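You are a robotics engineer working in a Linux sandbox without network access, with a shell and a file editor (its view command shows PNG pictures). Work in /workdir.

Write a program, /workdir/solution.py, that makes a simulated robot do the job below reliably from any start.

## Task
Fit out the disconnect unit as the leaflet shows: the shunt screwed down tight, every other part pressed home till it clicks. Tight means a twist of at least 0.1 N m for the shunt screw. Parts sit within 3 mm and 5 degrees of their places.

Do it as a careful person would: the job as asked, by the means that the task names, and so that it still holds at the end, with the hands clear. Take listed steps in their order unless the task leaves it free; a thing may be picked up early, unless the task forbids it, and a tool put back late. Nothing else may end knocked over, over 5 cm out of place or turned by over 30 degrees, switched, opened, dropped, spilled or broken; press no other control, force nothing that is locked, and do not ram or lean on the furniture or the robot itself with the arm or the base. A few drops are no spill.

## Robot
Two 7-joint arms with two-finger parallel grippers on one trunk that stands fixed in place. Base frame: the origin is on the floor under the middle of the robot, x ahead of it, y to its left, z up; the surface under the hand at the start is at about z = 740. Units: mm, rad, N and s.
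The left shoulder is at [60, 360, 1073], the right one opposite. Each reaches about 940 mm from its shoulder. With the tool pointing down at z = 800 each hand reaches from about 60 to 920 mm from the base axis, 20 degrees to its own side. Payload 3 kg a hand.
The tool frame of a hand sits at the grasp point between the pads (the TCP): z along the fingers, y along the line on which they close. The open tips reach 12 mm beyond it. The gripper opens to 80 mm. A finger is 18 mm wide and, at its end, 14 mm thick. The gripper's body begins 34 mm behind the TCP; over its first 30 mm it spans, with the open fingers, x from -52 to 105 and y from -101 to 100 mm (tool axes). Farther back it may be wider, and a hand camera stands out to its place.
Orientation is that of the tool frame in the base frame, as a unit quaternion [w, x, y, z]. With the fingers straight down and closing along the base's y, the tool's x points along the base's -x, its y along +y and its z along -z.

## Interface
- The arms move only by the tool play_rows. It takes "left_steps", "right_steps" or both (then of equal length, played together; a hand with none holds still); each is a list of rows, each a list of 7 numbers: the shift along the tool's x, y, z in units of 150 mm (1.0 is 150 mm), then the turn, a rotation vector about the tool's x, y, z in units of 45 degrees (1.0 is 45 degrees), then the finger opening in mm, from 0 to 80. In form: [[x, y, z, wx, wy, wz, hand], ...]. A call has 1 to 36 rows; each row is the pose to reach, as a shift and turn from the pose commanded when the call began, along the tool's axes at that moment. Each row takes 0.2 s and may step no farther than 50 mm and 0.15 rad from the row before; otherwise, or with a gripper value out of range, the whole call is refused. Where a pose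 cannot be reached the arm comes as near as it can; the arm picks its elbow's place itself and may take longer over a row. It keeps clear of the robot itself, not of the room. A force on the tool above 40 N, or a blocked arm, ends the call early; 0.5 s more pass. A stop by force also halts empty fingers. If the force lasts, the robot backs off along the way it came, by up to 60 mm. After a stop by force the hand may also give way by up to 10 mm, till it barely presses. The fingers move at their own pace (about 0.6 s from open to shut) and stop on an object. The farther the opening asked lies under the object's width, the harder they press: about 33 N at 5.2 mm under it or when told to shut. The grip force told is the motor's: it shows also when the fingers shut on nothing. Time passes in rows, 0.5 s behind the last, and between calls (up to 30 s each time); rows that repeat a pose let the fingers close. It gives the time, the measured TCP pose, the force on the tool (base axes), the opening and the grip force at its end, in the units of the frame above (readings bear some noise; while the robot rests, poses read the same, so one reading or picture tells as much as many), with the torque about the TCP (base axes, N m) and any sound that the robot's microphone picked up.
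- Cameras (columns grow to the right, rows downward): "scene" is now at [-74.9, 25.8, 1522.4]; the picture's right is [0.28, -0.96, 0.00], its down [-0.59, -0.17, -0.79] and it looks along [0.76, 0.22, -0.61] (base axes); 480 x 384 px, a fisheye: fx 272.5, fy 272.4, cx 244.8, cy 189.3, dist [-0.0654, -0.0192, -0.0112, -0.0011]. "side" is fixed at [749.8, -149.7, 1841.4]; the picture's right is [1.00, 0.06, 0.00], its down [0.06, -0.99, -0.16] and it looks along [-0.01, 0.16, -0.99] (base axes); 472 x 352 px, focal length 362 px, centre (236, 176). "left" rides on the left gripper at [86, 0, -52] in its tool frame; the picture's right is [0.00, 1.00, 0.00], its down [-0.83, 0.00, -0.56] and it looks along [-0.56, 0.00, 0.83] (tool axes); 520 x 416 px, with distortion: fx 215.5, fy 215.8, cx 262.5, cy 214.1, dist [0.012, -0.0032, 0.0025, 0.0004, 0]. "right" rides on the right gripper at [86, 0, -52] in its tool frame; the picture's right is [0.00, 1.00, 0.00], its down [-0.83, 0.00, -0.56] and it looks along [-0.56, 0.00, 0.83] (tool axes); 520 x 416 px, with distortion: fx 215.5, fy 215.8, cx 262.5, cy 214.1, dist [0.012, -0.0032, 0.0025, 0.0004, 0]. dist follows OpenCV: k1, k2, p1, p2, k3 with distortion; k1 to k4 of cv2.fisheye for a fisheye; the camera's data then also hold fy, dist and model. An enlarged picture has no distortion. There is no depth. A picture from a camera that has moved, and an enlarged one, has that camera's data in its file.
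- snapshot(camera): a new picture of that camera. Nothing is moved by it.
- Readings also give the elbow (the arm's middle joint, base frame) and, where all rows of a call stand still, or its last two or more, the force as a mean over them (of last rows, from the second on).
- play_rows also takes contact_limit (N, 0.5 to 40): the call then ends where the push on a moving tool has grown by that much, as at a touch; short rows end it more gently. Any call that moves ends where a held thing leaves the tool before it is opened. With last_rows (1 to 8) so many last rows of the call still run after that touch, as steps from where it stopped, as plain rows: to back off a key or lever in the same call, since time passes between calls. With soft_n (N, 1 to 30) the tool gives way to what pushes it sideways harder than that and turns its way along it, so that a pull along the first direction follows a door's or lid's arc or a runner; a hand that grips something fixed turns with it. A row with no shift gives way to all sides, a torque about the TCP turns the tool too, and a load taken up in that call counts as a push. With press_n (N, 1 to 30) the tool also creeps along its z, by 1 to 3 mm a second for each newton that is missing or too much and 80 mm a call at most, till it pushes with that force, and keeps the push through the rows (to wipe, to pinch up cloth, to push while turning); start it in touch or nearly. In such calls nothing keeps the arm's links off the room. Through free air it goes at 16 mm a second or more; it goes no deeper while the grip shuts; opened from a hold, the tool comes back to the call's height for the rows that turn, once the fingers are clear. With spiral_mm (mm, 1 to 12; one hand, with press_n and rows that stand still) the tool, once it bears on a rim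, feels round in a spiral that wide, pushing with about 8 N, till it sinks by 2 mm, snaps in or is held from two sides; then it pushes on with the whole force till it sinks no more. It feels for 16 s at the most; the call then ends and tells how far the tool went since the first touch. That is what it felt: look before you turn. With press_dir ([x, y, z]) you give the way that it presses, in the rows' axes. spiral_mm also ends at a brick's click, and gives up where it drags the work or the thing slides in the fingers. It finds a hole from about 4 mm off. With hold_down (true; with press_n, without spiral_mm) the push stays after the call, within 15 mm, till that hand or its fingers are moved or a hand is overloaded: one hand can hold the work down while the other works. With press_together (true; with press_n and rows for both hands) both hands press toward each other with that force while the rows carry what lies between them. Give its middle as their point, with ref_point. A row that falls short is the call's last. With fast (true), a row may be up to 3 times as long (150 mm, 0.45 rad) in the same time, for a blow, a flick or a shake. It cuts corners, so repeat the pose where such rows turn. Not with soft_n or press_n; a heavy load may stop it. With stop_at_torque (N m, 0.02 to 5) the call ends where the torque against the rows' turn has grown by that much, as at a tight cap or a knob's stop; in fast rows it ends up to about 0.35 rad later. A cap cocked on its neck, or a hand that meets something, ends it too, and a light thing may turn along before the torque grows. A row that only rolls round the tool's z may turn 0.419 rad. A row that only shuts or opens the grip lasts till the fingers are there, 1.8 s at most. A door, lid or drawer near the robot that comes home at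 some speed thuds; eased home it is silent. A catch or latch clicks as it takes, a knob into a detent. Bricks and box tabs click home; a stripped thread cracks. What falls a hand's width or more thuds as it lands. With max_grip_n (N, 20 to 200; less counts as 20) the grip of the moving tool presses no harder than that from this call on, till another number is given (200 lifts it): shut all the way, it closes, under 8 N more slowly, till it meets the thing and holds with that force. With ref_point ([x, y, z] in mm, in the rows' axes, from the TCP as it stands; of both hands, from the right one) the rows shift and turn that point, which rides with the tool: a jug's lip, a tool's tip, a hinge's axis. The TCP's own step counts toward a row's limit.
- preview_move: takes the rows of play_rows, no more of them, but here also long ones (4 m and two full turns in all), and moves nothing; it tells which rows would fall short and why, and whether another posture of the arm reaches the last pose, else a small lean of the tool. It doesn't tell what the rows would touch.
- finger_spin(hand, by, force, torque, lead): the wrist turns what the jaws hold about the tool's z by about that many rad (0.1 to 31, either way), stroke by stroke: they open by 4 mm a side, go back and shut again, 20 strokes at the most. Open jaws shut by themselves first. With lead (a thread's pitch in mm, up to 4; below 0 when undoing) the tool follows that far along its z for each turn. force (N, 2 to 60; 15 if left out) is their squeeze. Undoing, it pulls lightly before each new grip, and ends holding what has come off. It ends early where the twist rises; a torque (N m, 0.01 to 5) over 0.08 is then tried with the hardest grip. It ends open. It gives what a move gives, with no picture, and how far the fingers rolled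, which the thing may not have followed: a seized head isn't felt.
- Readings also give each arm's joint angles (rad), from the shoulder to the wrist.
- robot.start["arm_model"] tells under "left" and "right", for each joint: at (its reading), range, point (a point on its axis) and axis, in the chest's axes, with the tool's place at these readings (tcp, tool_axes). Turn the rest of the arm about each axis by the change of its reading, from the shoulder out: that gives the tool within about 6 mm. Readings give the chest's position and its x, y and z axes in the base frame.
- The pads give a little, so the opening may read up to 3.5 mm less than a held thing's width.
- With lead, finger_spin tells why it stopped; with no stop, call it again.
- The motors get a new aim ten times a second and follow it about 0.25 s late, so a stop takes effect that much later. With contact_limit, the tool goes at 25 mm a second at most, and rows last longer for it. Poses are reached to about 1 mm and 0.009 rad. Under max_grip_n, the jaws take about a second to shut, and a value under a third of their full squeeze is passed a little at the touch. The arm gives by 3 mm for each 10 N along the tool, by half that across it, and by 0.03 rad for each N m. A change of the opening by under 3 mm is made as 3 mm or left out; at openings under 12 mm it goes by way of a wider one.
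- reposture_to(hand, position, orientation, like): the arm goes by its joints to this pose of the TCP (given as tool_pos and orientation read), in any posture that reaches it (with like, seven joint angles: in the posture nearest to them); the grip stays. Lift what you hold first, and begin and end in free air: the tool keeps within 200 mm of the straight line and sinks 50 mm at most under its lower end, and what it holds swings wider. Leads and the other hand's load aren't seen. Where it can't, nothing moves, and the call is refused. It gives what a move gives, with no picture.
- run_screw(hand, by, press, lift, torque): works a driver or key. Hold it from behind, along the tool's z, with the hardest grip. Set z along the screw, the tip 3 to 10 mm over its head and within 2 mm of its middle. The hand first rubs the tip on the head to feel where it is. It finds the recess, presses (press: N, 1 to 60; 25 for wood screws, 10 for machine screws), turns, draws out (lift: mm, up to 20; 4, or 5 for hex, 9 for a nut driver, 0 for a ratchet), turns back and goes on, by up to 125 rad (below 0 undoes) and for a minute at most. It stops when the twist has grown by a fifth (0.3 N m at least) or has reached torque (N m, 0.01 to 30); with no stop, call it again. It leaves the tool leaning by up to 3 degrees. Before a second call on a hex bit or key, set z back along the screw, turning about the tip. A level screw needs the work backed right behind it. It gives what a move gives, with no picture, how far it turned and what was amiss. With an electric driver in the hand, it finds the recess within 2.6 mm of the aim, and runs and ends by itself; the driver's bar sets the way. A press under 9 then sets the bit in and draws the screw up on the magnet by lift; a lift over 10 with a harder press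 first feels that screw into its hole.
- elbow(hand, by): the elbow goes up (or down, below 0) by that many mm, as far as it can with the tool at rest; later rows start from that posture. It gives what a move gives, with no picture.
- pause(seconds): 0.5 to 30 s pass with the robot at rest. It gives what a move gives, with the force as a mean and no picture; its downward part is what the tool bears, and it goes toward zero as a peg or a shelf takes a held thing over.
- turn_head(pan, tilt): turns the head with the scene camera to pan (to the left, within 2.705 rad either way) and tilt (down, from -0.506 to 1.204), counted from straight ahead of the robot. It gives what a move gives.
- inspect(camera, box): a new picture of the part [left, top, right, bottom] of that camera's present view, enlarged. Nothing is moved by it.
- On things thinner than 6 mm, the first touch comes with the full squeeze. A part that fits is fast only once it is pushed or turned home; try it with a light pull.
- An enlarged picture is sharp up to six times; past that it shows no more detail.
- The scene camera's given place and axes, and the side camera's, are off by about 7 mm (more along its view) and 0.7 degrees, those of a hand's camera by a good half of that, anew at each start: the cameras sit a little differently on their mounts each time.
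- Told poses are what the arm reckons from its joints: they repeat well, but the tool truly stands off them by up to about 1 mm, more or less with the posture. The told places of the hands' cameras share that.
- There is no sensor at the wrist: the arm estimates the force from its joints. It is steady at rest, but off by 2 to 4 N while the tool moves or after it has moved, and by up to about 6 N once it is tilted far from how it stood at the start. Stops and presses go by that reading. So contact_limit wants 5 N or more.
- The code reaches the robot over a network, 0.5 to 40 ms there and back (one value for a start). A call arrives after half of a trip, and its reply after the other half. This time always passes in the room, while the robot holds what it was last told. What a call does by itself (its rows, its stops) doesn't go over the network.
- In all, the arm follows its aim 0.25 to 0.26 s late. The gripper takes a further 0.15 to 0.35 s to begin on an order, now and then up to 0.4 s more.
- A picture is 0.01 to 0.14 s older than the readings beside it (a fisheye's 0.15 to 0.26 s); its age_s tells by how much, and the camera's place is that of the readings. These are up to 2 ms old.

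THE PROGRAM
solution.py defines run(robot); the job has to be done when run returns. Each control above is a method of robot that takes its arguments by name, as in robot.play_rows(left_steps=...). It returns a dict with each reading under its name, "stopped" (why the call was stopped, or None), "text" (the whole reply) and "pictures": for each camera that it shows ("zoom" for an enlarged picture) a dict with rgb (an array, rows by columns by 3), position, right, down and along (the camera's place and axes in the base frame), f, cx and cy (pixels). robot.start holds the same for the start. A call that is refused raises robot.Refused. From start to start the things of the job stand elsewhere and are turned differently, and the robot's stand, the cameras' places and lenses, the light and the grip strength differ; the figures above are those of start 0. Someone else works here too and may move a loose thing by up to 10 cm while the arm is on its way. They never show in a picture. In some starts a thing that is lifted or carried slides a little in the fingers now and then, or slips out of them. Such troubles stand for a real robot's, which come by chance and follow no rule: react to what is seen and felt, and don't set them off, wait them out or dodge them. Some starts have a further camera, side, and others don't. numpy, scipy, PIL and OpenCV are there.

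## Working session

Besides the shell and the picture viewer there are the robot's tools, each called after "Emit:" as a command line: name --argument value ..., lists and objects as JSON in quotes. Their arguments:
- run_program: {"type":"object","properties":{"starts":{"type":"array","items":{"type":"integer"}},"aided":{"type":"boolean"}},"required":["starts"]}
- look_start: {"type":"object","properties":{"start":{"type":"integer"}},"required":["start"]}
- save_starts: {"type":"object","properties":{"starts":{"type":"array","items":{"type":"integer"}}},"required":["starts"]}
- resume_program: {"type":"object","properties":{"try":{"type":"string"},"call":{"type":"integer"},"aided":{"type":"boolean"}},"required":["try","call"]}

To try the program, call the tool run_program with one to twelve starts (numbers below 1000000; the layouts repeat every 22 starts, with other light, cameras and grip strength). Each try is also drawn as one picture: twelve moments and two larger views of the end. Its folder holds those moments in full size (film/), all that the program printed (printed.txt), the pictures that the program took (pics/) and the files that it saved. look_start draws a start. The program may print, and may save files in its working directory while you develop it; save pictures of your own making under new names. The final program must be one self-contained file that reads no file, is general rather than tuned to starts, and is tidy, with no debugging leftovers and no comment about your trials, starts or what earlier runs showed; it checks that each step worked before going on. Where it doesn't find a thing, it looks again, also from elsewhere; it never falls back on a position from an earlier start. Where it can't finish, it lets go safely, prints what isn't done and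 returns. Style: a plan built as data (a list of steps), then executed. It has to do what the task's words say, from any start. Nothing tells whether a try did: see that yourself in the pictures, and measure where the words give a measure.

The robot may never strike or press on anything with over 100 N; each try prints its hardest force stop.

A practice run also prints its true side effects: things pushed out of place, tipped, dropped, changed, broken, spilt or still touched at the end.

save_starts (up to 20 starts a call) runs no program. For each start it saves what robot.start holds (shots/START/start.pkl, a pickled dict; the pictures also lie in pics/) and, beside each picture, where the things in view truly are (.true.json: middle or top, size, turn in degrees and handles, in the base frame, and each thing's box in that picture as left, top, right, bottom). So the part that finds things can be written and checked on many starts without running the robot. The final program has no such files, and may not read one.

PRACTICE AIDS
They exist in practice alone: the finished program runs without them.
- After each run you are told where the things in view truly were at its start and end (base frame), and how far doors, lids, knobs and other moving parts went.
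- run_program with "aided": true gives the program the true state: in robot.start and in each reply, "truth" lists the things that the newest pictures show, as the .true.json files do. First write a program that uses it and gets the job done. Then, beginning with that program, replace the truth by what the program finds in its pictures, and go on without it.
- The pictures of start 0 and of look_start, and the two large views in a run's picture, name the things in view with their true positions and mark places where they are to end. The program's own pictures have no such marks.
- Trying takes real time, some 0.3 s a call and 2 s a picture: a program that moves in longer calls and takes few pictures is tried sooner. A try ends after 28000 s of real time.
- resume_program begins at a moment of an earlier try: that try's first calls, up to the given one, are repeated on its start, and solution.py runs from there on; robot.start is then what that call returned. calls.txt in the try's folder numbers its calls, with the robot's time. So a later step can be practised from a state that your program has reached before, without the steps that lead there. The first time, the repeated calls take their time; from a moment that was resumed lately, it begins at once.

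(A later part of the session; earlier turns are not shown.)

```bash
cd /workdir && cat src/4_bench.py
```

```text
# ---------------------------------------------------------------- the bench

# Where a hand's camera looks for things: the point (y counts to the hand's own side), its distance, yaw and tilt.
LOOKOUTS = [((700, 230), 370, 180, 38), ((880, 380), 480, 180, 72), ((800, 60), 340, 180, 34), ((760, 400), 350, 150, 34),
            ((720, 200), 400, 0, 0), ((600, 100), 340, 90, 20), ((600, 400), 340, 90, 20)]
ON_BENCH = [4, 4, 0.6, 0.2, 0.2, 4]     # how far a thing that stands upright may be from where it is thought to be
TUMBLED = [8, 8, 6, 12, 12, 12]         # the same for one that has fallen
HOVER = 45.0                            # how high over a thing the hand stops to look at it


def on_bench(places):
    return (abs(np.subtract(places, (780, 0))) < (225, 640)).all(1)


class Bench:
    """What is known about the things on the bench, and the arms' ways among them."""

    def __init__(self, robot):
        self.robot = robot
        self.arms = {side: Arm(robot, side) for side in ("left", "right")}
        self.poses = {}     # the things that stand somewhere
        self.stands = {}    # the trays that they were laid out on, as (pose, boxes)
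        self.handled = {}   # the things that have been picked up, and where each was last known to be
        self.fallen = set()     # those that have been found lying somewhere

    def columns(self, but=None):
        top = np.array([[[400, -900, 0], [1200, 900, BENCH_TOP]]])
        return ([(np.eye(4), top), *self.stands.values()]
                + [(pose, boxes_of(kind_of(name).solids)) for name, pose in self.poses.items() if name != but])

    def note(self, name, pose):
        self.poses[name], kind = pose, kind_of(name)
        if kind.stand and abs(pose[2, 3] - BENCH_TOP - kind.rest) < 2.5 and pose[2, 2] > 0.99:
            self.stands[name] = pose, boxes_of(kind.stand)

    def forget(self, name):
        """Forgets where a thing is, and what may have been moved with it. Returns the things to look for."""
        kind, lost = kind_of(name), [name]
        if name in self.stands and name not in self.handled:
            mates = [other for other in self.stands if kind_of(other).side == kind.side]
            self.stands = {other: stand for other, stand in self.stands.items() if other not in mates}
            lost = [other for other in mates if other not in self.handled]
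        self.poses = {other: pose for other, pose in self.poses.items() if other not in (*lost, kind.base)}
        return [kind.base] + [name] * (name in self.handled) if kind.base else lost

    def holder(self, name):
        return next((arm for arm in self.arms.values() if arm.held == name), None)

    def other(self, arm):
        return self.arms["left" if arm.side == "right" else "right"]

    def sight(self, picture, name):
        """A thing in a picture, with all that may hide it."""
        arm, screens = picture.arm, [(picture.tool, hand_boxes(picture.opening)[:-1])]
        screens += [(self.other(arm).pose, hand_boxes(self.other(arm).opening))]
        screens += [(raised(pose, -1), boxes) for pose, boxes in self.stands.values()]
        others = {**self.poses, **({arm.held: picture.tool @ arm.hold} if arm.held else {})}
        for other, pose in others.items():
            kind = kind_of(other)
            if other != name and (name != "unit" or distance(pose, self.poses.get(name, pose)) < 250) and other != "unit":
                screens.append((pose, boxes_of([solid for solid in kind.solids if solid.colour or not kind.clear])))
        return Sight(picture.hues() if kind_of(name).shiny else picture, kind_of(name).solids, screens)

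    # ---- ways

    def gap(self, arm, pose, columns):
        """How far the hand and what it holds stay from the columns."""
        points = [surface_points(hand_boxes(arm.jaws), 16)]
        if arm.held:
            points.append(carry(arm.hold, surface_points(boxes_of(kind_of(arm.held).solids), 16)))
        return clearance(carry(pose, np.vstack(points)), columns)

    def route(self, arm, goal):
        """Stops on a way to the goal that leads over whatever stands between, clear of the other hand and within reach."""
        start, other = arm.aim, self.other(arm)
        columns = self.columns() + [(other.pose, hand_boxes(other.jaws))]
        if other.held:
            columns.append((other.pose @ other.hold, boxes_of(kind_of(other.held).solids)))
        needed = min(20, self.gap(arm, start, columns) - 1, self.gap(arm, goal, columns) - 1)
        lowest_slack = min(0, arm.slack(start), arm.slack(goal)) - 6

        def drawn_in(pose, height, pull):
            inward = (arm.shoulder - pose[:3, 3])[:2]
            return shift(*inward * pull / norm(inward), max(0, BENCH_TOP + height - pose[2, 3])) @ pose

        ways = sorted(itertools.product((0, 140, 190, 240, 290, 340, 400, 460), (0, 40, 80, 140, 220)), key=sum)
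        for height, pull in ways:
            stops = [start, drawn_in(start, height, 0), drawn_in(start, height, pull), drawn_in(goal, height, pull),
                     drawn_in(goal, height, 0), goal]
            for route in (stops, stops[:1] + stops[2:4] + stops[5:]):
                route = [b for a, b in zip(route, route[1:]) if not np.allclose(a, b)] + [goal]
                poses = arm.through(route, 20)
                if (all(arm.slack(pose) >= lowest_slack for pose in poses)
                        and all(self.gap(arm, pose, columns) >= needed for pose in poses)):
                    return route
        raise Trouble(f"the {arm.side} arm finds no free way")

    def travel(self, arm, goal):
        if not np.allclose(arm.aim, goal) or abs(arm.jaws - arm.opening) > 12:
            arm.move(*self.route(arm, goal))

    def park(self, arm):
        goal = shift(440, 420 * arm.sign, 1090) @ pointing(-90 * arm.sign, 0)
        if distance(arm.pose, goal) > 5:
            self.travel(arm, goal)

    def plain_view(self, arm):
        """The nearest pose, turned as now, at which the camera sees nothing but bench and trays behind the held thing."""
        things = [(pose, boxes_of(kind_of(name).solids)) for name, pose in self.poses.items()]
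        around = carry(arm.hold, surface_points(boxes_of(kind_of(arm.held).solids) + [[-3], [3]], 12))
        for way in sorted(itertools.product(range(-160, 41, 40), range(-80, 81, 40), range(0, 121, 30)), key=norm):
            tool = shift(*way) @ arm.aim
            behind = any(np.isfinite(ray_entries((inv(pose) @ tool @ arm.mount)[:3, 3], carry(inv(pose) @ tool, around), boxes)).any()
                         for pose, boxes in things)
            if not behind and (not any(way) or tool[0, 3] > 640 and arm.slack(tool) > 0 and self.gap(arm, tool, self.columns()) > 15):
                return tool
        return arm.aim

    def use(self, side):
        """The arm of that side, with the other one out of its way."""
        self.park(self.other(self.arms[side]))
        return self.arms[side]

    # ---- finding

    def close_look(self, arm, name, pose, margin=8.0):
        corners = np.vstack([solid.corners for solid in kind_of(name).solids if solid.colour])
        return arm.look(carry(pose, corners), margin)

    def measure(self, arm, name, guess, radius=10.0):
        """The thing's pose from where the camera is now, or None if it isn't seen near the guess."""
        sight = self.sight(self.close_look(arm, name, guess, radius + 3), name)
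        near = align(sight, guess, radius)
        eye, spot = sight.picture.camera[:3, 3], kind_of(name).spot
        near[:3, 3] = eye + (near[:3, 3] - eye) * (guess[2, 3] - eye[2]) / (near[2, 3] - eye[2])
        spread = [4, 4, 1, 2, 2, 4] if name in self.fallen else ON_BENCH
        fits = (fit_pose([sight], start, spread, about=shift(*carry(start, spot))) for start in (guess, near))
        pose, share = max(fits, key=lambda fitted: fitted[1])
        log("measured", name, difference(guess, pose), round(share, 2), keep=(sight, pose))  # DEV
        return pose if share > 0.5 else None

    def look_again(self, arm, name):
        """Measures a thing anew from where the camera is, or else looks for it elsewhere. Returns whether it was there."""
        seen = self.measure(arm, name, self.poses[name])
        if seen is None:
            self.find(arm, self.forget(name))
        else:
            self.note(name, seen)
        return seen is not None

    def spot(self, arm, picture, name):
        """Looks all over a picture for a thing that stands as it was laid out."""
        kind = kind_of(name)
        taken = [(pose, boxes_of(kind_of(other).solids)) for other, pose in self.poses.items()]

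        def free(places, _):
            return on_bench(places) & (ground(places, taken) < BENCH_TOP + kind.rest + 3)

        best, least = None, 0.68
        for guess in search(picture, kind, [kind.laid_out()], free):
            screens = [(raised(guess, -1), boxes_of(kind.stand))] if kind.stand else []
            sight = self.sight(self.close_look(arm, name, guess, 14), name)._replace(screens=screens)
            back = inv(sight.picture.camera)
            for angle in range(0, kind.symmetry, 90):
                pose, share = fit_pose([sight], guess @ turn(z=angle), [5, 5, 2, 0.3, 0.3, 6], (4, 3, 2, 1.2, 0.8))
                share *= len(outline(sight, back @ pose).points) / max(len(outline(sight, back @ pose, margin=-999).points), 1)
                log('spot', name, six(pose)[[0, 1, 2, 5]], round(share, 2))  # DEV
                if share > least and all(distance(pose, other) > 14 for other, _ in taken):
                    best, least = pose, share
            if least > 0.85:
                break
        if best is not None:
            self.note(name, shift(*best[:2, 3], BENCH_TOP + kind.rest) @ turn(z=heading(best) % kind.symmetry - kind.symmetry))

    def vantages(self, arm, point, away):
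        """Poses from which the camera looks at a point, each from another side."""
        columns = self.columns()
        for yaw in (180, 60, 120, 0, 210):
            views = (arm.facing(point, far, -yaw * arm.sign, tilt) for far in (away, away + 60) for tilt in (20, 5, 35, 50, 65))
            yield from itertools.islice((view for view in views if arm.slack(view) > 5 and self.gap(arm, view, columns) > 25), 1)

    def lying(self, picture, name, around=None, keep=8):
        """The likeliest poses of a thing that may lie anyhow on the bench or on other things, in all or around a point."""
        kind, columns = kind_of(name), self.columns()

        def borne(places, height):
            near = on_bench(places) if around is None else norm(places - around[:2], axis=1) < 25
            return near & (kind.clear | (abs(ground(places, columns) - height + 3) < 9))

        lies = [kind.laid_out(), *itertools.product(BENCH_TOP + np.arange(0, 73, 18), kind.tumbles())]
        return search(picture, kind, lies, borne, keep)

    def fit_lying(self, name, sights, guesses):
        """The pose near one of the guesses that suits the pictures best, and the share of the outlines that is seen so."""

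        def merit(fitted):
            return (fitted[1] - 0.4) * sum(len(outline(sight, inv(sight.picture.camera) @ fitted[0]).points) for sight in sights)

        kind = kind_of(name)
        reaches = (16, 11, 8) * kind.bulky + (6, 4, 3, 2, 1.2, 0.8, 0.5)
        return max((fit_pose(sights, guess, TUMBLED, reaches, about=shift(*carry(guess, kind.spot))) for guess in guesses), key=merit)

    def spot_fallen(self, arm, picture, name):
        """Looks all over a picture for a thing that has fallen, then at the likeliest places from close by and two sides."""
        kind, leads = kind_of(name), []
        for guess in self.lying(picture, name, keep=40):
            point = carry(guess, kind.spot)
            if len(leads) < 6 and all(norm(point - carry(other, kind.spot)) > 25 for other, _ in leads):
                sight = self.sight(arm.look(point, kind.radius() + 15), name)
                leads.append(self.fit_lying(name, [sight], [guess] + self.lying(sight.picture, name, point)))
                log("lead", name, six(leads[-1][0]), round(leads[-1][1], 2), keep=(sight, leads[-1][0]))  # DEV
        for guess, share in sorted(leads, key=lambda lead: -lead[1])[:3]:
            if share > 0.5:
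                sights, guesses, point = [], [guess], carry(guess, kind.spot)
                for view in itertools.islice(self.vantages(arm, point, 120 + kind.radius()), 2):
                    self.travel(arm, view)
                    sights.append(self.sight(arm.look(point, kind.radius() + 20), name))
                    guesses += self.lying(sights[-1].picture, name, point)
                pose, share = self.fit_lying(name, sights, guesses)
                for sight in sights: log("fallen", name, six(pose), round(share, 2), keep=(sight, pose))  # DEV
                if share > 0.65:
                    self.fallen.add(name)
                    return self.note(name, pose)

    def find(self, arm, names):
        """Looks for the things from one lookout after another; for one that has been handled, first where it last was."""
        arm.jaws = arm.jaws if arm.held else 80.0
        views = [(view, self.handled[name][:3, 3]) for name in names if name in self.handled
                 for view in itertools.islice(self.vantages(arm, [*self.handled[name][:2, 3], BENCH_TOP], 280), 2)]
        views += [(arm.facing((x, y * arm.sign, BENCH_TOP), away, -yaw * arm.sign, tilt), None) for (x, y), away, yaw, tilt in LOOKOUTS]
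        for view, point in views:
            names = [name for name in names if name not in self.poses]
            if names:
                self.travel(arm, view)
                picture = arm.look() if point is None else arm.look([*point[:2], BENCH_TOP], 160)
                for name in names:
                    (self.spot_fallen if name in self.handled else self.spot)(arm, picture, name)

    def locate(self, name):
        """Where the thing is; both hands look for it if that isn't known."""
        kind = kind_of(name)
        if name not in self.poses and kind.base:
            self.note(name, raised(self.locate(kind.base), kind.rest))
        for side in sorted(self.arms, key=lambda side: side != kind.side):
            if name not in self.poses:
                self.find(self.use(side), [name])
        if name not in self.poses:
            raise Trouble(f"the {name} is not to be found")
        return self.poses[name]

    def calibrate(self, arm):
        """Works out how the camera sits on the hand: its turn from three views of the unit, its place from the fingers."""
        unit, sights, seen = self.poses["unit"], [], []
        for yaw, tilt, opening in ((180, 30, 30), (90, -15, 55), (0, -12, 76)):
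            arm.jaws, columns = float(opening), self.columns()
            views = (arm.facing(carry(unit, (0, 0, 45)), away, -yaw * arm.sign, tilt) for away in range(170, 400, 30))
            self.travel(arm, next(pose for pose in views if self.gap(arm, pose, columns) > 25))
            sights.append(self.sight(arm.look(), "unit"))
            pose, _ = fit_pose(sights[-1:], align(sights[-1], unit, 24), [15, 15, 15, 1, 1, 2], (5, 4, 3, 2, 1.2, 0.7))
            seen.append(inv(sights[-1].picture.camera) @ pose)
        pictures = [sight.picture for sight in sights]

        def unit_views(numbers):
            return [inv(picture.tool @ arm.told_mount @ offset(numbers)) @ unit @ offset(numbers[6:]) for picture in pictures]

        spread, corners = np.array([4, 4, 6, 0.6, 0.6, 0.6, 8, 8, 1, 0.1, 0.1, 3]), [[-80, -30, 47], [-80, 30, 47], [80, 0, 60]]
        start = least_squares(lambda numbers: np.r_[numbers / spread, np.ravel(
            [carry(a, corners) - carry(b, corners) for a, b in zip(unit_views(numbers), seen)])], np.zeros(12)).x
        numbers, share = fit(sights, unit_views, spread, (2, 1.2, 0.7, 0.5), start)
        mount = arm.told_mount @ offset(numbers)
        fingers = [Sight(picture, finger_solids(picture.opening), []) for picture in pictures]
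        finer, finger_share = fit(fingers, lambda six: [inv(mount @ offset(six))] * 3, [1, 1, 1, 0.02, 0.02, 0.05], (2, 1.2, 0.8, 0.5))
        if share < 0.6 or finger_share < 0.4:
            raise Trouble(f"the {arm.side} camera does not show the unit and the fingers where they should be")
        arm.mount, self.poses["unit"] = mount @ offset(finer), unit @ offset(numbers[6:])
        log("calibrated", arm.side, numbers, share, finer, finger_share)  # DEV

    # ---- grasps

    def awkwardness(self, arm, tool, opening, columns):
        """How badly a pose of the hand suits the arm's reach and the room among the columns; infinite if not at all."""
        slack = min(arm.slack(tool), arm.slack(raised(tool, HOVER)))
        if slack < -8:
            return np.inf
        fingers, body = (clearance(carry(tool, points), columns) for points in hand_points(opening))
        if fingers < -0.5 or body < 3:
            return np.inf
        return (max(0, 12 - slack) / 8 + max(0, -slack) + 3 * max(0, 2 - fingers) + max(0, 14 - body) / 2
                + 20 * abs(tool[2, 1]) + abs(arm.yaw(tool) + 120 * arm.sign) / 900)

    def taking(self, arm, name, pose, gap=TAKE_GAP):
        """A surcharge on grasps: how awkward it is for the arm to hold the thing so at this pose."""
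        boxes = boxes_of(kind_of(name).solids)
        columns = self.columns(but=name) + [(raised(pose, -under), boxes) for under in ((0,) if upright(pose) else (0, 8, 16, 28))]
        return lambda grasp: self.awkwardness(arm, pose @ inv(grasp.hold), grasp.width + gap, columns)

    def leaving(self, arm, name, place):
        """A surcharge on grasps: how awkward it is for the arm to leave the thing at this place, turned as suits it best."""
        there = self.taking(arm, name, place, LEAVE_GAP)
        return lambda grasp: cost_of(choose(name, [grasp._replace(cost=0)], there))

    def suited(self, arm, name, places, grasps):
        """Those of the grasps by which the arm can leave the thing at one of the places, the best first."""
        ways = [self.leaving(arm, name, place) for place in places]
        return by_cost(grasp._replace(cost=grasp.cost + min(way(grasp) + rank for rank, way in enumerate(ways))) for grasp in grasps)

    def free_places(self, arm, name):
        """Places on the bench, on this arm's side, where the thing would stand clear of all else."""
        kind, columns = kind_of(name), self.columns(but=name)[1:]
        points = surface_points(boxes_of(kind.solids), 15)
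        places = (shift(x, y * arm.sign, BENCH_TOP + kind.foot) @ turn(z=yaw)
                  for y in (280, 360, 440, 200, 520) for x in (740, 680, 800) for yaw in (90, 0, 45, 135))
        return (place for place in places if clearance(carry(place, points), columns) > 25)
```

```bash
cd /workdir && cat src/5a_steps.py src/5b_passing.py
```

```text
# ---------------------------------------------------------------- picking and placing

# Where a seat is felt for, along the pads and across them.
HOPS = [(0, 0), (1.3, 0), (-1.3, 0), (0, 1.1), (0, -1.1), (2.6, 0), (-2.6, 0)]


def squared(hold):
    """A hold, with the thing turned flat to the pads and midway between them."""
    side = hold[:3, abs(hold[1, :2]).argmax()]
    side = side * np.sign(side[1])
    flat = turn(*np.degrees(np.cross(side, (0, 1, 0))) / np.sinc(np.arccos(min(side[1], 1)) / np.pi)) @ hold
    return shift(y=-flat[1, 3]) @ flat


def slid_by(before, after):
    """The shift and turn, about the middle of the pads, that lead from one hold to another."""
    return difference(shift(z=PAD_DEPTH), after @ inv(before) @ shift(z=PAD_DEPTH))


def fit_in_jaws(sight, hold, wobble):
    """How a thing sits between the jaws in a picture, and the share of it that is seen so; it last sat as hold says."""
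    tool = sight.picture.tool
    pads = tool @ shift(z=PAD_DEPTH)
    settled, slid, free = ([slip, 0.5, slip, wobble, pitch, 0.4] for slip, pitch in ((0.4, 3), (2, 4), (6, 15)))
    fits = [fit_pose([sight], tool @ hold, settled, (1.2, 0.7, 0.5), about=pads),
            fit_pose([sight], tool @ hold, slid, about=pads)]

    def merit(fitted):
        moved = slid_by(hold, inv(tool) @ fitted[0])
        doubt = 0.04 * np.tanh(norm(moved[:3])) + norm(moved[:3]) / 100 + norm(moved[3:]) / 200
        ways = [way for way in np.cross(pads[:3, 1], fitted[0][:3, :3].T) if norm(way) > 0.6]
        return (fitted[1] + share_across(sight, fitted[0], ways)) / 2 - doubt

    if max(map(merit, fits)) < 0.88:
        starts = [tool @ hold]
        if norm(slid_by(hold, squared(hold))) > 3:
            starts.append(tool @ squared(hold))
            fits += [fit_pose([sight], pads @ turn(z=twist) @ inv(pads) @ starts[0], [3, 1, 3, 6, 8, 6], about=pads)
                     for twist in range(-24, 25, 6)]
        fits += [fit_pose([sight], guess, slid, (2, 1.2, 0.7, 0.5), about=pads)
                 for start in starts for guess in slides(sight, start, pads)]
    pose, share = best = max(fits, key=merit)
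    finer = fit_pose([sight], pose, free, (1, 0.7, 0.5, 0.4, 0.3, 0.3), about=pads)
    if finer[1] > share - 0.02 and (best is not fits[0] or distance(finer[0], pose) > 1.6):
        pose, share = finer
    return inv(tool) @ pose, share


def look_in_hand(bench, arm, stay=False):
    """Sees how the held thing sits between the jaws now; in doubt, once more with nothing but bench behind it."""
    name, kind = arm.held, kind_of(arm.held)
    for plain in (False,) if stay or kind.bulky else (True,) if kind.shiny else (False, True):
        if plain:
            bench.travel(arm, bench.plain_view(arm))
        arm.check_hold()
        sight = bench.sight(bench.close_look(arm, name, arm.pose @ arm.hold, 12), name)
        hold, share = fit_in_jaws(sight, arm.hold, kind.wobble)
        moved = slid_by(arm.hold, hold)
        log("in hand", name, moved, round(share, 2), keep=(sight, arm.pose @ hold))  # DEV
        if share > 0.7 and norm(moved[:3]) < 1.5 and norm(moved[3:]) < 4:
            break
    if share < 0.5:
        raise Trouble(f"the {name} is not seen between the jaws")
    arm.hold = hold


def plan_grasp(bench, name, wanted, seat=None):
    """An arm and a grasp that take the thing to the seat, or else to where it can be put aside, or else to the other hand."""
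    pose, kind = bench.locate(name), kind_of(name)
    arms = sorted(bench.arms.values(), key=lambda arm: arm.side != kind.side)
    goals = [] if seat is None else [seat, *(bench.poses["unit"] @ rest for rest in kind.rests)]
    plans = [(arm, grasps_of, [bench.leaving(arm, name, goal)]) for goal in goals for arm in arms]
    if name in bench.fallen:
        plans += [(arm, pinches_of, [passing(name, wanted(bench.other(arm)))]) for arm in arms]
    plans += [(arm, ways, []) for ways in (grasps_of, pinches_of)[:1 + (name in bench.fallen)] for arm in arms]
    for arm, ways, sequel in plans:
        if grasp := choose(name, ways(name), bench.taking(arm, name, pose), *sequel):
            return arm, grasp
    return None, None


def touches(name, pose):
    """Poses of the shut fingers at which their lowest edge lies on top of the thing."""
    boxes = boxes_of(kind_of(name).solids)
    for part in (0, 0.8, -0.8):
        under = carry(pose, (part * boxes[:, 1, 0].max(), 0, kind_of(name).spot[2]))
        eye = under + (0, 0, 300)
        top = eye - (0, 0, 300 * ray_entries(carry(inv(pose), eye), carry(inv(pose), [under]), boxes).min())
        for yaw, tilt, lean in itertools.product(range(0, 360, 15), range(-60, 61, 6), (0, 12, -12, 24, -24)):
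            attitude = pointing(yaw, tilt) @ turn(x=lean)
            yield shift(*top) @ attitude @ shift(*FINGER_END * np.sign(attitude[2, :3].round(3)))


def drag(bench, name):
    """Where no grip fits, the shut fingers press on the thing and slide it to where one does."""
    kind, pose = kind_of(name), bench.poses[name]
    arm, others, boxes = bench.use("left" if pose[1, 3] > 0 else "right"), bench.columns(but=name), boxes_of(kind.solids)

    def awkwardness(tool, way=(0, 0)):
        return bench.awkwardness(arm, shift(*way, 1) @ tool, 0, others + [(shift(*way) @ pose, boxes)])

    def ease(way):
        ways = grasps_of(name) if upright(pose) else pinches_of(name)
        return cost_of(choose(name, ways, bench.taking(arm, name, shift(*way) @ pose))) + norm(way) / 40

    tools = sorted((tool for tool in touches(name, pose) if awkwardness(tool) < np.inf), key=awkwardness)
    ways = [carry(turn(z=angle), (length, 0, 0))[:2] for length in (30, 50, 90, 130) for angle in range(0, 360, 20)]
    ways = [way for way in ways if tools and on_bench([pose[:2, 3] + way - (60, 0), pose[:2, 3] + way]).all() and all(
        clearance(carry(shift(*way * part) @ pose, surface_points(boxes, 8)), others[1:]) > 8 * part for part in np.arange(1, 6) / 5)]
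    for _, way in sorted((ease(way), tuple(way)) for way in ways):
        for tool in tools:
            if all(awkwardness(tool, np.multiply(way, part)) < np.inf for part in np.arange(1, 6) / 5):
                arm.jaws = 0.0
                bench.travel(arm, raised(tool, HOVER))
                if bench.look_again(arm, name) and distance(pose, bench.poses[name]) < 8:
                    arm.move(raised(bench.poses[name] @ inv(pose) @ tool, 6))
                    arm.feel_to(raised(arm.aim, -9), 6)
                    log("drag", six(tool), way, awkwardness(tool))  # DEV
                    arm.press(8, way=way)
                    arm.press(2)
                    arm.move(raised(arm.aim, HOVER))
                    bench.forget(name)
                return
    bench.forget(name)
    raise Trouble(f"no hand can get at the {name}")


def pick(bench, name, wanted, seat=None):
    """Takes the thing in a way that suits the seat, or that leads on to a wanted grasp, and lifts it. Returns the arm."""
    for _ in range(6):
        arm, grasp = plan_grasp(bench, name, wanted, seat)
        if not grasp:
            drag(bench, name)
            continue
        bench.use(arm.side)
        pose, arm.jaws = bench.poses[name], min(grasp.width + TAKE_GAP, 80.0)
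        bench.travel(arm, raised(pose @ inv(grasp.hold), HOVER))
        if not bench.look_again(arm, name):
            continue
        seen = bench.poses[name]
        log("seen", name, difference(pose, seen), "tool", six(seen @ inv(grasp.hold)), grasp.width)  # DEV
        if distance(pose, seen) > 6 or norm(difference(pose, seen)[3:]) > 5:
            continue
        tool = seen @ inv(grasp.hold)
        arm.move(raised(tool, 25))
        if not arm.feel_to(tool, 10):
            if distance(arm.pose, tool) > 2:
                arm.move(raised(arm.aim, HOVER))
                continue
            arm.play([raised(arm.aim, 1)])
        bench.handled[name] = bench.poses.pop(name)
        arm.held, arm.hold = name, inv(arm.pose) @ bench.handled[name]
        arm.set_jaws(0)
        arm.move(raised(tool, kind_of(name).sunk + 3), step=6)
        arm.move(raised(arm.aim, 30))
        return arm
    raise Trouble(f"the {name} could not be picked up")


def measure_unit(bench, arm):
    """The unit's pose as this arm reckons it in its present posture."""
    sight = bench.sight(arm.look(), "unit")
    pose, share = fit_pose([sight], bench.poses["unit"], [1.5, 1.5, 0.7, 0.05, 0.05, 0.3], (2, 1.2, 0.7, 0.5))
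    log("unit", difference(bench.poses["unit"], pose), round(share, 2), keep=(sight, pose))  # DEV
    if share < 0.45:
        raise Trouble("the unit is not seen where it was")
    return pose


def place_for(bench, arm, places):
    """The first of the places to which the arm can bring what it holds, turned as suits it best; None if there is none."""
    for place in places:
        if twin := choose(arm.held, [Grasp(arm.hold, arm.opening, 0)], bench.taking(arm, arm.held, place, LEAVE_GAP)):
            return place @ inv(twin.hold) @ arm.hold
    return None


def hover_over(bench, arm, place, height):
    """Carries the held thing to this height over a place, and sees again how it sits between the jaws."""
    over = raised(place @ inv(arm.hold), height)
    bench.travel(arm, over)
    look_in_hand(bench, arm)
    bench.travel(arm, over)


def bring(bench, arm, seat):
    """Brings the held thing to just over a seat on the unit. Returns the seat as this arm reckons it."""
    clear = kind_of(arm.held).foot + kind_of(arm.held).skirt
    hover_over(bench, arm, seat, clear + 25)
    seat = measure_unit(bench, arm) @ inv(bench.poses["unit"]) @ seat
    arm.settle(raised(seat @ inv(arm.hold), clear + 4))
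    return seat


def lower(arm, seat):
    """Lowers the held thing till it touches. Returns how high over the seat it is then."""
    arm.feel_to(raised(arm.aim, -height_over(arm, seat) - 3), 6, 2.5)
    arm.check_hold()
    log("lowered", (arm.pose @ arm.hold - seat)[:3, 3], arm.force)  # DEV
    return height_over(arm, seat)


def height_over(arm, seat):
    return (arm.pose @ arm.hold - seat)[2, 3]


def landings(arm, seat):
    """Lowers the held thing onto its seat, and then again and again a little aside. Yields its height each time."""
    for hop in HOPS:
        if any(hop):
            aside = carry(turn(z=heading(arm.aim)), (*hop, height_over(arm, seat) + 2.5))
            arm.settle(shift(*aside) @ seat @ inv(arm.hold))
        yield lower(arm, seat)


def sink(arm, seat, depth):
    """Lowers the held thing into a loose seat of this depth. Where it lands on the rim, it hops round till it goes in."""
    for height in landings(arm, seat):
        while height > 1.5 and lower(arm, seat) < height - 2:
            height = height_over(arm, seat)
        if height_over(arm, seat) < min(depth / 2, 4):
            return
    raise Trouble(f"the {arm.held} does not sink into its place")


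def let_go(bench, arm, pose):
    name, arm.held, clear = arm.held, None, raised(arm.aim, HOVER)
    arm.set_jaws(arm.opening + LEAVE_GAP + 1)
    bench.note(name, pose)
    bench.handled[name] = pose
    arm.play(arm.between(arm.aim, raised(clear, 20 - HOVER), 10))
    arm.move(clear)


def set_down(bench, arm):
    """Sets the held thing down by feel on a free part of the bench, upright if the hand can be turned so."""
    name, places = arm.held, list(bench.free_places(arm, arm.held))
    place = place_for(bench, arm, places)
    if place is None:
        place = shift(*places[0][:3, 3] + (0, 0, 30)) @ pointing(180, 20) @ arm.hold
    bench.travel(arm, raised(place @ inv(arm.hold), 30))
    arm.feel_to(raised(arm.aim, -90), 6)
    let_go(bench, arm, place)
    if not upright(place) or not kind_of(name).steady:
        bench.forget(name)


def put_aside(bench, arm, rests=()):
    """Sets the held thing down at one of these poses on the unit, or on its stand, or on the bench. Returns whether it can."""
    name, kind = arm.held, kind_of(arm.held)
    if (place := place_for(bench, arm, [bench.poses["unit"] @ rest for rest in rests])) is not None:
        place = bring(bench, arm, place)
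        lower(arm, place)
        let_go(bench, arm, place)
    elif name in bench.stands and (place := place_for(bench, arm, bench.stands[name][:1])) is not None:
        hover_over(bench, arm, place, kind.sunk + 20)
        arm.settle(raised(place @ inv(arm.hold), kind.sunk + 2))
        sink(arm, place, 4)
        let_go(bench, arm, place)
    elif kind.steady and place_for(bench, arm, bench.free_places(arm, name)) is not None:
        set_down(bench, arm)
    return not arm.held


def fetch(bench, name, seat):
    """Gets the thing to just over its seat on the unit. Returns the arm and the seat as it reckons it."""
    seat = bench.poses["unit"] @ seat
    wanted = functools.cache(lambda arm: bench.suited(arm, name, [seat], grasps_of(name)[::3]))
    for _ in range(5):
        arm = bench.holder(name) or pick(bench, name, wanted, seat)
        look_in_hand(bench, arm)
        place = place_for(bench, arm, [seat])
        if place is not None:
            return arm, bring(bench, arm, place)
        if not put_aside(bench, arm, kind_of(name).rests):
            pass_on(bench, arm, wanted)
    raise Trouble(f"no way to hold the {name} suits its place")


def lay_in(bench, name, seat, depth):
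    """Lowers a thing into a seat of this depth, where it lies loose."""
    arm, place = fetch(bench, name, seat)
    sink(arm, place, depth)
    let_go(bench, arm, bench.poses["unit"] @ seat)


def press_home(bench, name, seat):
    """Presses a thing into its seat till it clicks; hard only once it is off the rim."""
    arm, place = fetch(bench, name, seat)
    arm.clicked, barely = False, max(1.0, float(arm.force[2]) + 2)
    for _ in landings(arm, place):
        arm.press(12, 3)
        log("pressed", name, 12, {}, (arm.pose @ arm.hold - place)[:3, 3], arm.force, arm.clicked)  # DEV
        if height_over(arm, place) < max(9, kind_of(name).foot - 1.5):
            break
        arm.press(barely, 2)
    else:
        raise Trouble(f"the {name} does not enter its seat")
    for force, options in ((24, {}), (30, {}), (30, {"spiral_mm": 2.5})):
        if not arm.clicked:
            arm.press(force, 3, **options)
            log("pressed", name, force, options, (arm.pose @ arm.hold - place)[:3, 3], arm.force, arm.clicked)  # DEV
    arm.press(barely, 2)
    if not arm.clicked or height_over(arm, place) > 3.5:
        raise Trouble(f"the {name} has not clicked home")
    let_go(bench, arm, bench.poses["unit"] @ seat)
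    if not arm.clicked:
        raise Trouble(f"the {name} has popped out again")



# ---------------------------------------------------------------- from hand to hand

MEETING = np.array([660, -30, BENCH_TOP + 140])     # the lowest point at which the hands meet
STAND_OFF = 110.0                                   # how far back along its fingers a hand waits for the other


def strain(arm, tool):
    """How awkward a pose of the hand in free air is for the arm: best with the fingers ahead, down and toward the other side."""
    fingers, steep = tool[:3, 2], abs(tool[2, 1])
    if fingers[2] > 0.6 or steep > 0.8 or arm.slack(tool) < 10:
        return np.inf
    return norm(fingers - (0.4, -0.7 * arm.sign, -0.6)) ** 2 + steep + (wrap(heading(tool) + 70 * arm.sign) / 120) ** 4


def meetings(arms, holds):
    """Poses of a thing at which both arms can hold it so, the best first. It is best kept upright."""
    tools = [inv(hold) for hold in holds]
    leans = [(0, turn())] + [(abs(angle) / 20, turn(*tool[:3, 1] * angle)) for tool in tools for angle in range(-80, 81, 20) if angle]
    rated = []
    for (cost, lean), yaw in itertools.product(leans, range(0, 360, 15)):
        pose = shift(*MEETING) @ turn(z=yaw) @ lean @ shift(*-(tools[0] + tools[1])[:3, 3] / 2)
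        rated.append((cost + sum(strain(arm, pose @ tool) for arm, tool in zip(arms, tools)), pose))
    return [pose for cost, pose in sorted(rated, key=lambda pair: pair[0]) if cost < np.inf]


def passing(name, wanted):
    """A surcharge on grasps: how tight it is for the other hand to take over by one of the wanted ones."""
    return lambda held: cost_of(choose(name, wanted[:30], lambda grasp: 2 * crowding(held, grasp)))


def hand_over(bench, giver, taker, grasp):
    """The taker, which stands by, grips what the giver holds; the giver lets go and draws back."""
    name, guess = giver.held, giver.pose @ giver.hold
    taker.move(guess @ inv(grasp.hold) @ shift(z=-45))
    sight = bench.sight(bench.close_look(taker, name, guess), name)
    seen, share = fit_pose([sight], guess, [2, 2, 2, 1, 2, 1], (4, 3, 2, 1.2, 0.7, 0.5), about=giver.pose)
    log("meeting", taker.side, name, difference(guess, seen), round(share, 2), keep=(sight, seen))  # DEV
    if share < 0.5:
        raise Trouble(f"the {name} is not seen in the {giver.side} hand")
    tool = seen @ inv(grasp.hold)
    taker.move(tool @ shift(z=-35), step=12)
    if not taker.feel_to(tool, 10) and distance(taker.pose, tool) > 2:
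        raise Trouble(f"something is in the {taker.side} hand's way to the {name}")
    taker.set_jaws(0)
    if taker.opening < SHUT:
        raise Trouble(f"the {taker.side} hand has missed the {name}")
    taker.held, taker.hold, giver.held = name, squared(inv(taker.pose) @ seen), None
    giver.set_jaws(giver.opening + TAKE_GAP)
    giver.play(giver.between(giver.aim, giver.aim @ shift(z=-STAND_OFF), 12))


def pass_on(bench, giver, wanted):
    """Passes the held thing to the other hand: into one of its wanted grasps, or so that the giver can take it back in one."""
    name, taker = giver.held, bench.other(bench.use(giver.side))
    beside = functools.partial(crowding, Grasp(giver.hold, giver.opening + 2, 0))
    grasp = choose(name, wanted(taker), beside) or choose(name, pinches_of(name), beside, passing(name, wanted(giver)))
    log("pass", name, giver.side, six(inv(giver.hold)), grasp and (six(inv(grasp.hold)), grasp.width, grasp.cost))  # DEV
    for lowest in meetings((giver, taker), (giver.hold, grasp.hold))[:12] if grasp else ():
        taker.jaws, columns = min(grasp.width + TAKE_GAP, 80.0), bench.columns()
        pose = next(pose for pose in (raised(lowest, 20 * step) for step in itertools.count())
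                    if min(bench.gap(giver, pose @ inv(giver.hold), columns), bench.gap(taker, pose @ inv(grasp.hold), columns)) > 35)
        if giver.reaches(bench.route(giver, pose @ inv(giver.hold))):
            bench.travel(giver, pose @ inv(giver.hold))
            look_in_hand(bench, giver, stay=True)
            tool = giver.pose @ giver.hold @ inv(grasp.hold)
            if taker.reaches(bench.route(taker, tool @ shift(z=-STAND_OFF)) + [tool]):
                bench.travel(taker, tool @ shift(z=-STAND_OFF))
                hand_over(bench, giver, taker, grasp)
                return bench.park(giver)
    raise Trouble(f"the {name} can't be passed to the {taker.side} hand")
```

```bash
cd /workdir && cat src/6_driver.py src/7_plan.py; cat build.sh; cat dev/t8.py dev/h.py
```

```text
# ---------------------------------------------------------------- the driver

FROM_BEHIND = [Grasp(hold_at(Grip(90, 42, (0, 0, 198)), flip, 0), 42, 0) for flip in (0, 180)]


def take_driver(bench, grasps, suits):
    """Gets the driver into the right hand, passing it to and fro into one of the grasps till the hold suits. Returns the arm."""
    right = bench.arms["right"]

    def wanted(arm):
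        return grasps() if arm is right else []

    for _ in range(5):
        arm = bench.holder("driver") or pick(bench, "driver", wanted)
        look_in_hand(bench, arm)
        if arm is right and suits(arm):
            return bench.use("right")
        pass_on(bench, arm, wanted)
    raise Trouble("the driver is not held as it has to be")


def tighten(bench, name, seat):
    """Runs a screw down till the driver's clutch clicks."""
    arm = take_driver(bench, lambda: FROM_BEHIND, lambda arm: arm.hold[2, 2] < -0.999)

    def tip_at(place, height, ahead=0):
        return shift(*carry(place, (0, 0, height)) + (ahead, 0, 0)) @ turn(z=180 - heading(inv(arm.hold))) @ inv(arm.hold)

    for ahead in (0, 2, -2):
        bench.travel(arm, tip_at(bench.poses["unit"] @ seat, 28))
        look_in_hand(bench, arm)
        place = measure_unit(bench, arm) @ seat
        arm.settle(tip_at(place, 9, ahead))
        arm.read(bench.robot.run_screw(hand=arm.side, by=80, press=12, lift=4, torque=1))
        arm.aim, outcome, sunk = arm.pose, arm.reply["stopped"], -height_over(arm, place)
        log("screwed", outcome, (arm.pose @ arm.hold - place)[:3, 3])  # DEV
        arm.move(raised(arm.aim, 30), step=10)
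        if "twist" in str(outcome) and sunk > 1:
            return bench.note(name, bench.poses["unit"] @ raised(seat, -5))
    raise Trouble(f"the {name} is not down tight ({outcome})")


def return_driver(bench):
    """Stands the driver in its block again."""
    kind = KINDS["driver"]

    def homes():
        return [raised(bench.locate("block"), kind.rest) @ turn(z=angle) for angle in (0, 12, -12, 24, -24)]

    @functools.cache
    def grasps():
        return bench.suited(bench.arms["right"], "driver", homes(), [grasp for grasp in grasps_of("driver") if grasp.width < 50])

    arm = take_driver(bench, grasps, lambda arm: place_for(bench, arm, homes()) is not None)
    for nearer in (110, 0):
        place = place_for(bench, arm, homes())
        if place is None:
            raise Trouble("the block is out of reach")
        bench.travel(arm, shift(x=-nearer, z=kind.sunk + 25) @ place @ inv(arm.hold))
        look_in_hand(bench, arm)
        if nearer and not bench.look_again(arm, "block"):
            raise Trouble("the block is not where it was")
    arm.settle(raised(place @ inv(arm.hold), kind.sunk + 3))
    sink(arm, place, kind.sunk)
    let_go(bench, arm, place)
# ---------------------------------------------------------------- the job

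def survey(bench, side, names):
    """Finds the things on one side of the bench, and calibrates that hand's camera."""
    bench.find(bench.use(side), names)
    bench.locate("driver")
    bench.locate("unit")
    bench.calibrate(bench.use(side))


ROUNDS = 3
Step = namedtuple("Step", "task action arguments")
SCREW_SEATS = shift(31, -37, 59), shift(-21, -37, 59)     # like all seats, in the unit's frame
PLAN = [
    Step("look over the right side", survey,
         ("right", ["unit", "block", "shunt", "cartridge fuse", "service plug", "screw 1", "screw 2"])),
    Step("look over the left side", survey,
         ("left", ["cover", "resistor", "white relay", "orange relay", "blue fuse", "red fuse"])),
    Step("lay the shunt in its nest", lay_in, ("shunt", shift(5, -37, 47.8), 3.6)),
    Step("stand the first screw in the shunt", lay_in, ("screw 1", SCREW_SEATS[0], 7)),
    Step("stand the second screw in the shunt", lay_in, ("screw 2", SCREW_SEATS[1], 7)),
    Step("tighten the first screw", tighten, ("screw 1", SCREW_SEATS[0])),
    Step("tighten the second screw", tighten, ("screw 2", SCREW_SEATS[1])),
    Step("put the driver back", return_driver, ()),
    Step("press the resistor home", press_home, ("resistor", shift(25, 37, 46.2))),
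    Step("press the cartridge fuse home", press_home, ("cartridge fuse", shift(10, 0, 52.7))),
    Step("press the white relay home", press_home, ("white relay", shift(-42, 30, 49))),
    Step("press the orange relay home", press_home, ("orange relay", shift(-88, 30, 49))),
    Step("press the blue fuse home", press_home, ("blue fuse", shift(-62, -28, 48))),
    Step("press the red fuse home", press_home, ("red fuse", shift(-92, -28, 48))),
    Step("press the cover home", press_home, ("cover", shift(0, 0, 30))),
    Step("press the service plug home", press_home, ("service plug", shift(84, 0, 82))),
]


def back_off(bench):
    """After trouble: notes what has left the jaws, and takes the hands back from each other and from what they touch."""
    for arm in bench.arms.values():
        arm.aim = arm.pose
        arm.play([arm.aim] * 3)
        if arm.held and arm.opening < SHUT:
            bench.handled[arm.held], arm.held = arm.pose @ arm.hold, None
        if not arm.held and distance(arm.pose, bench.other(arm).pose) < STAND_OFF:
            arm.play(arm.between(arm.aim, arm.aim @ shift(z=-STAND_OFF), 12))
        elif bench.gap(arm, arm.pose, bench.columns()) < 20:
            arm.play(arm.between(arm.aim, raised(arm.aim, 35), 6))


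def empty_hands(bench):
    """Puts what is still held back where it belongs."""
    if bench.holder("driver"):
        return_driver(bench)
    for arm in bench.arms.values():
        if arm.held and not put_aside(bench, bench.use(arm.side)):
            set_down(bench, arm)


def clear_hands(bench):
    """Sets down by feel whatever could not be put back, and takes both hands away from the work."""
    for arm in bench.arms.values():
        if arm.held:
            set_down(bench, bench.use(arm.side))
    for arm in bench.arms.values():
        bench.park(arm)


PUT_BACK = Step("put back what is held", empty_hands, ())
WITHDRAW = Step("take the hands away", clear_hands, ())


def attempt(bench, step):
    """Tries a step once. Returns whether it worked."""
    try:
        log("==", step.task)  # DEV
        step.action(bench, *step.arguments)
        return True
    except (Trouble, bench.robot.Refused) as trouble:
        print(f"{step.task}: {trouble}")
        on_trouble(bench)  # DEV
        with contextlib.suppress(bench.robot.Refused):
            back_off(bench)
        return False


def carry_out(bench, step):
    """Tries a step in rounds of two attempts; each round ends with empty hands. Returns whether it worked."""
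    for _ in range(ROUNDS):
        if attempt(bench, step) or attempt(bench, step):
            return True
        attempt(bench, PUT_BACK)
    return False


def run(robot):
    robot = spy(robot, False)  # DEV
    bench = Bench(robot)
    for number, step in enumerate(PLAN):
        if not carry_out(bench, step):
            print("Not done:", "; ".join(step.task for step in PLAN[number:]))
            break
        save_state(bench, str(number))  # DEV
    else:
        print("The unit is fitted out.")
    if not carry_out(bench, WITHDRAW):
        print("Not done:", WITHDRAW.task)
#!/bin/bash
cd /workdir; cat src/[0-9]*.py > solution.py
for f in "$@"; do cat dev/$f.py >> solution.py; done
python3 -m py_compile solution.py && wc -l solution.py

DROPS=set(open('/workdir/dev/drops.txt').read().strip().split(','))
RNG=None; DONE=set()
_look=look_in_hand
SEATS={s.arguments[0]:s.arguments[1] for s in PLAN if s.action in (lay_in,press_home)}
def look_in_hand(bench,arm,stay=False):
    name=arm.held
    if name in DROPS and name not in DONE:
        DONE.add(name); k=kind_of(name)
        goal=(bench.poses['unit']@SEATS[name])[:3,3] if name in SEATS else np.array([660,-100,800.])
        here=(arm.pose@arm.hold)[:3,3]; f=RNG.uniform(0.05,1.0); way=(goal-here)*f; way[2]=0
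        yaw=RNG.uniform(-40,40)
        tool=shift(*way)@arm.aim
        t2=shift(*tool[:3,3])@turn(z=yaw)@shift(*-tool[:3,3])@tool
        if arm.slack(t2)>0: tool=t2
        while bench.gap(arm,tool,bench.columns())<22: tool=raised(tool,5)
        tool=raised(tool,RNG.uniform(0,25))
        u=way/norm(way); bench.travel(arm,shift(*-u*min(40,norm(way)))@tool)
        arm.jaws=min(80,arm.opening+12); arm.play(arm.between(arm.aim,shift(*u*10)@tool,RNG.uniform(8,22)))
        arm.play([arm.aim]*3); arm.move(raised(arm.aim,15)); arm.set_jaws(0)
        log('DROPPED',name,six(arm.pose@arm.hold))
        raise Trouble('dropped for practice')
    return _look(bench,arm,stay)
def run(robot):
    global RNG
    RNG=np.random.default_rng(int(robot.start['pictures']['scene']['rgb'].astype(int).sum())+int(open('/workdir/dev/seed.txt').read()))
    robot=spy(robot,False); bench=Bench(robot); failed=[]
    for number,step in enumerate(PLAN):
        t=time.time()
        if step.action in (tighten,return_driver) and 'driver' not in DROPS: continue
        if 'driver' in DROPS and number>7: break
        if not (attempt(bench,step) or attempt(bench,step) or attempt(bench,step)):
            failed.append(step.task); attempt(bench,PUT_BACK)
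        log('TOOK',round(time.time()-t)); save_state(bench,str(number))
    print('FAILED',failed); carry_out(bench,WITHDRAW)


import pickle, time, os, re
np.set_printoptions(precision=2,suppress=True,linewidth=170)
class Spy:
    def __init__(s,r): s.r=r; s.start=r.start; s.Refused=r.Refused; s.n=0; s.t=0; s.verbose=False; s.last=None
    def __getattr__(s,k):
        f=getattr(s.r,k)
        def g(**kw):
            r=f(**kw); s.n+=1; s.t=r.get('time_s',s.t); s.last=r
            if k not in('inspect','snapshot','preview_move'):
                side=kw.get('hand') or ('left' if 'left_steps' in kw else 'right')
                o={a:(np.round(b,2).tolist() if a=='press_dir' else b) for a,b in kw.items() if not a.endswith('_steps') and a!='hand'}
                extra=' / '.join(l for l in r['text'].split('\n') if l.strip() and not re.match(r'(left|right)_|time_s|chest|head pan|\w+ joints allow',l))
                line=f"  [{s.n}] {s.t} {k} {side[0]} {o if o else ''} p{r[side+'_tool_pos']} F{r[side+'_wrist_force']} o{r[side+'_opening']} g{r[side+'_grip_force']} {extra}"
                open('trace.txt','a').write(line+'\n')
                if s.verbose and (o or r['stopped'] or 'sound' in r['text']): print(line)
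            return r
        return g
SPY=None; KEPT=[0]
def log(*a,keep=None):
    t=' '.join(str(x) for x in a)
    if keep is not None:
        KEPT[0]+=1; n='k%03d'%KEPT[0]; t+=' '+n
        sight,pose=keep; cv2.imwrite(n+'.jpg',drawn(sight,pose,k=1.5))
        p=sight.picture
        pickle.dump(dict(image=np.clip(p.image+.5,0,255).astype(np.uint8),focal=p.focal,centre=p.centre,tool=p.tool,opening=p.opening,mount=p.arm.mount,side=p.arm.side,pose=pose,screens=sight.screens,what=t),open(n+'.pkl','wb'))
    open('trace.txt','a').write(t+'\n')
    if SPY is None or SPY.verbose: print(t)
def save_state(bench,tag):
    st={k:v for k,v in bench.__dict__.items() if k not in('robot','arms')}
    st['arms']={s:{k:v for k,v in a.__dict__.items() if k not in('robot',)} for s,a in bench.arms.items()}
    st['n']=SPY.n
    pickle.dump(st,open('state_%s.pkl'%tag,'wb')); log('STATE',tag,'call',SPY.n,'t',SPY.t)
def load_state(robot,path):
    st=pickle.load(open(path,'rb')); b=Bench.__new__(Bench); SPY.n=st.pop('n'); arms=st.pop('arms'); b.__dict__.update(st); b.handled=b.handled if isinstance(b.handled,dict) else {n:b.poses.get(n,np.eye(4)) for n in b.handled}; b.__dict__.setdefault('fallen',set()); b.robot=robot; b.arms={}
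    for s,d in arms.items():
        a=Arm.__new__(Arm); a.__dict__.update(d); a.robot=robot; b.arms[s]=a
    return b
def spy(robot,verbose=True):
    global SPY
    SPY=Spy(robot); SPY.verbose=verbose; return SPY
```

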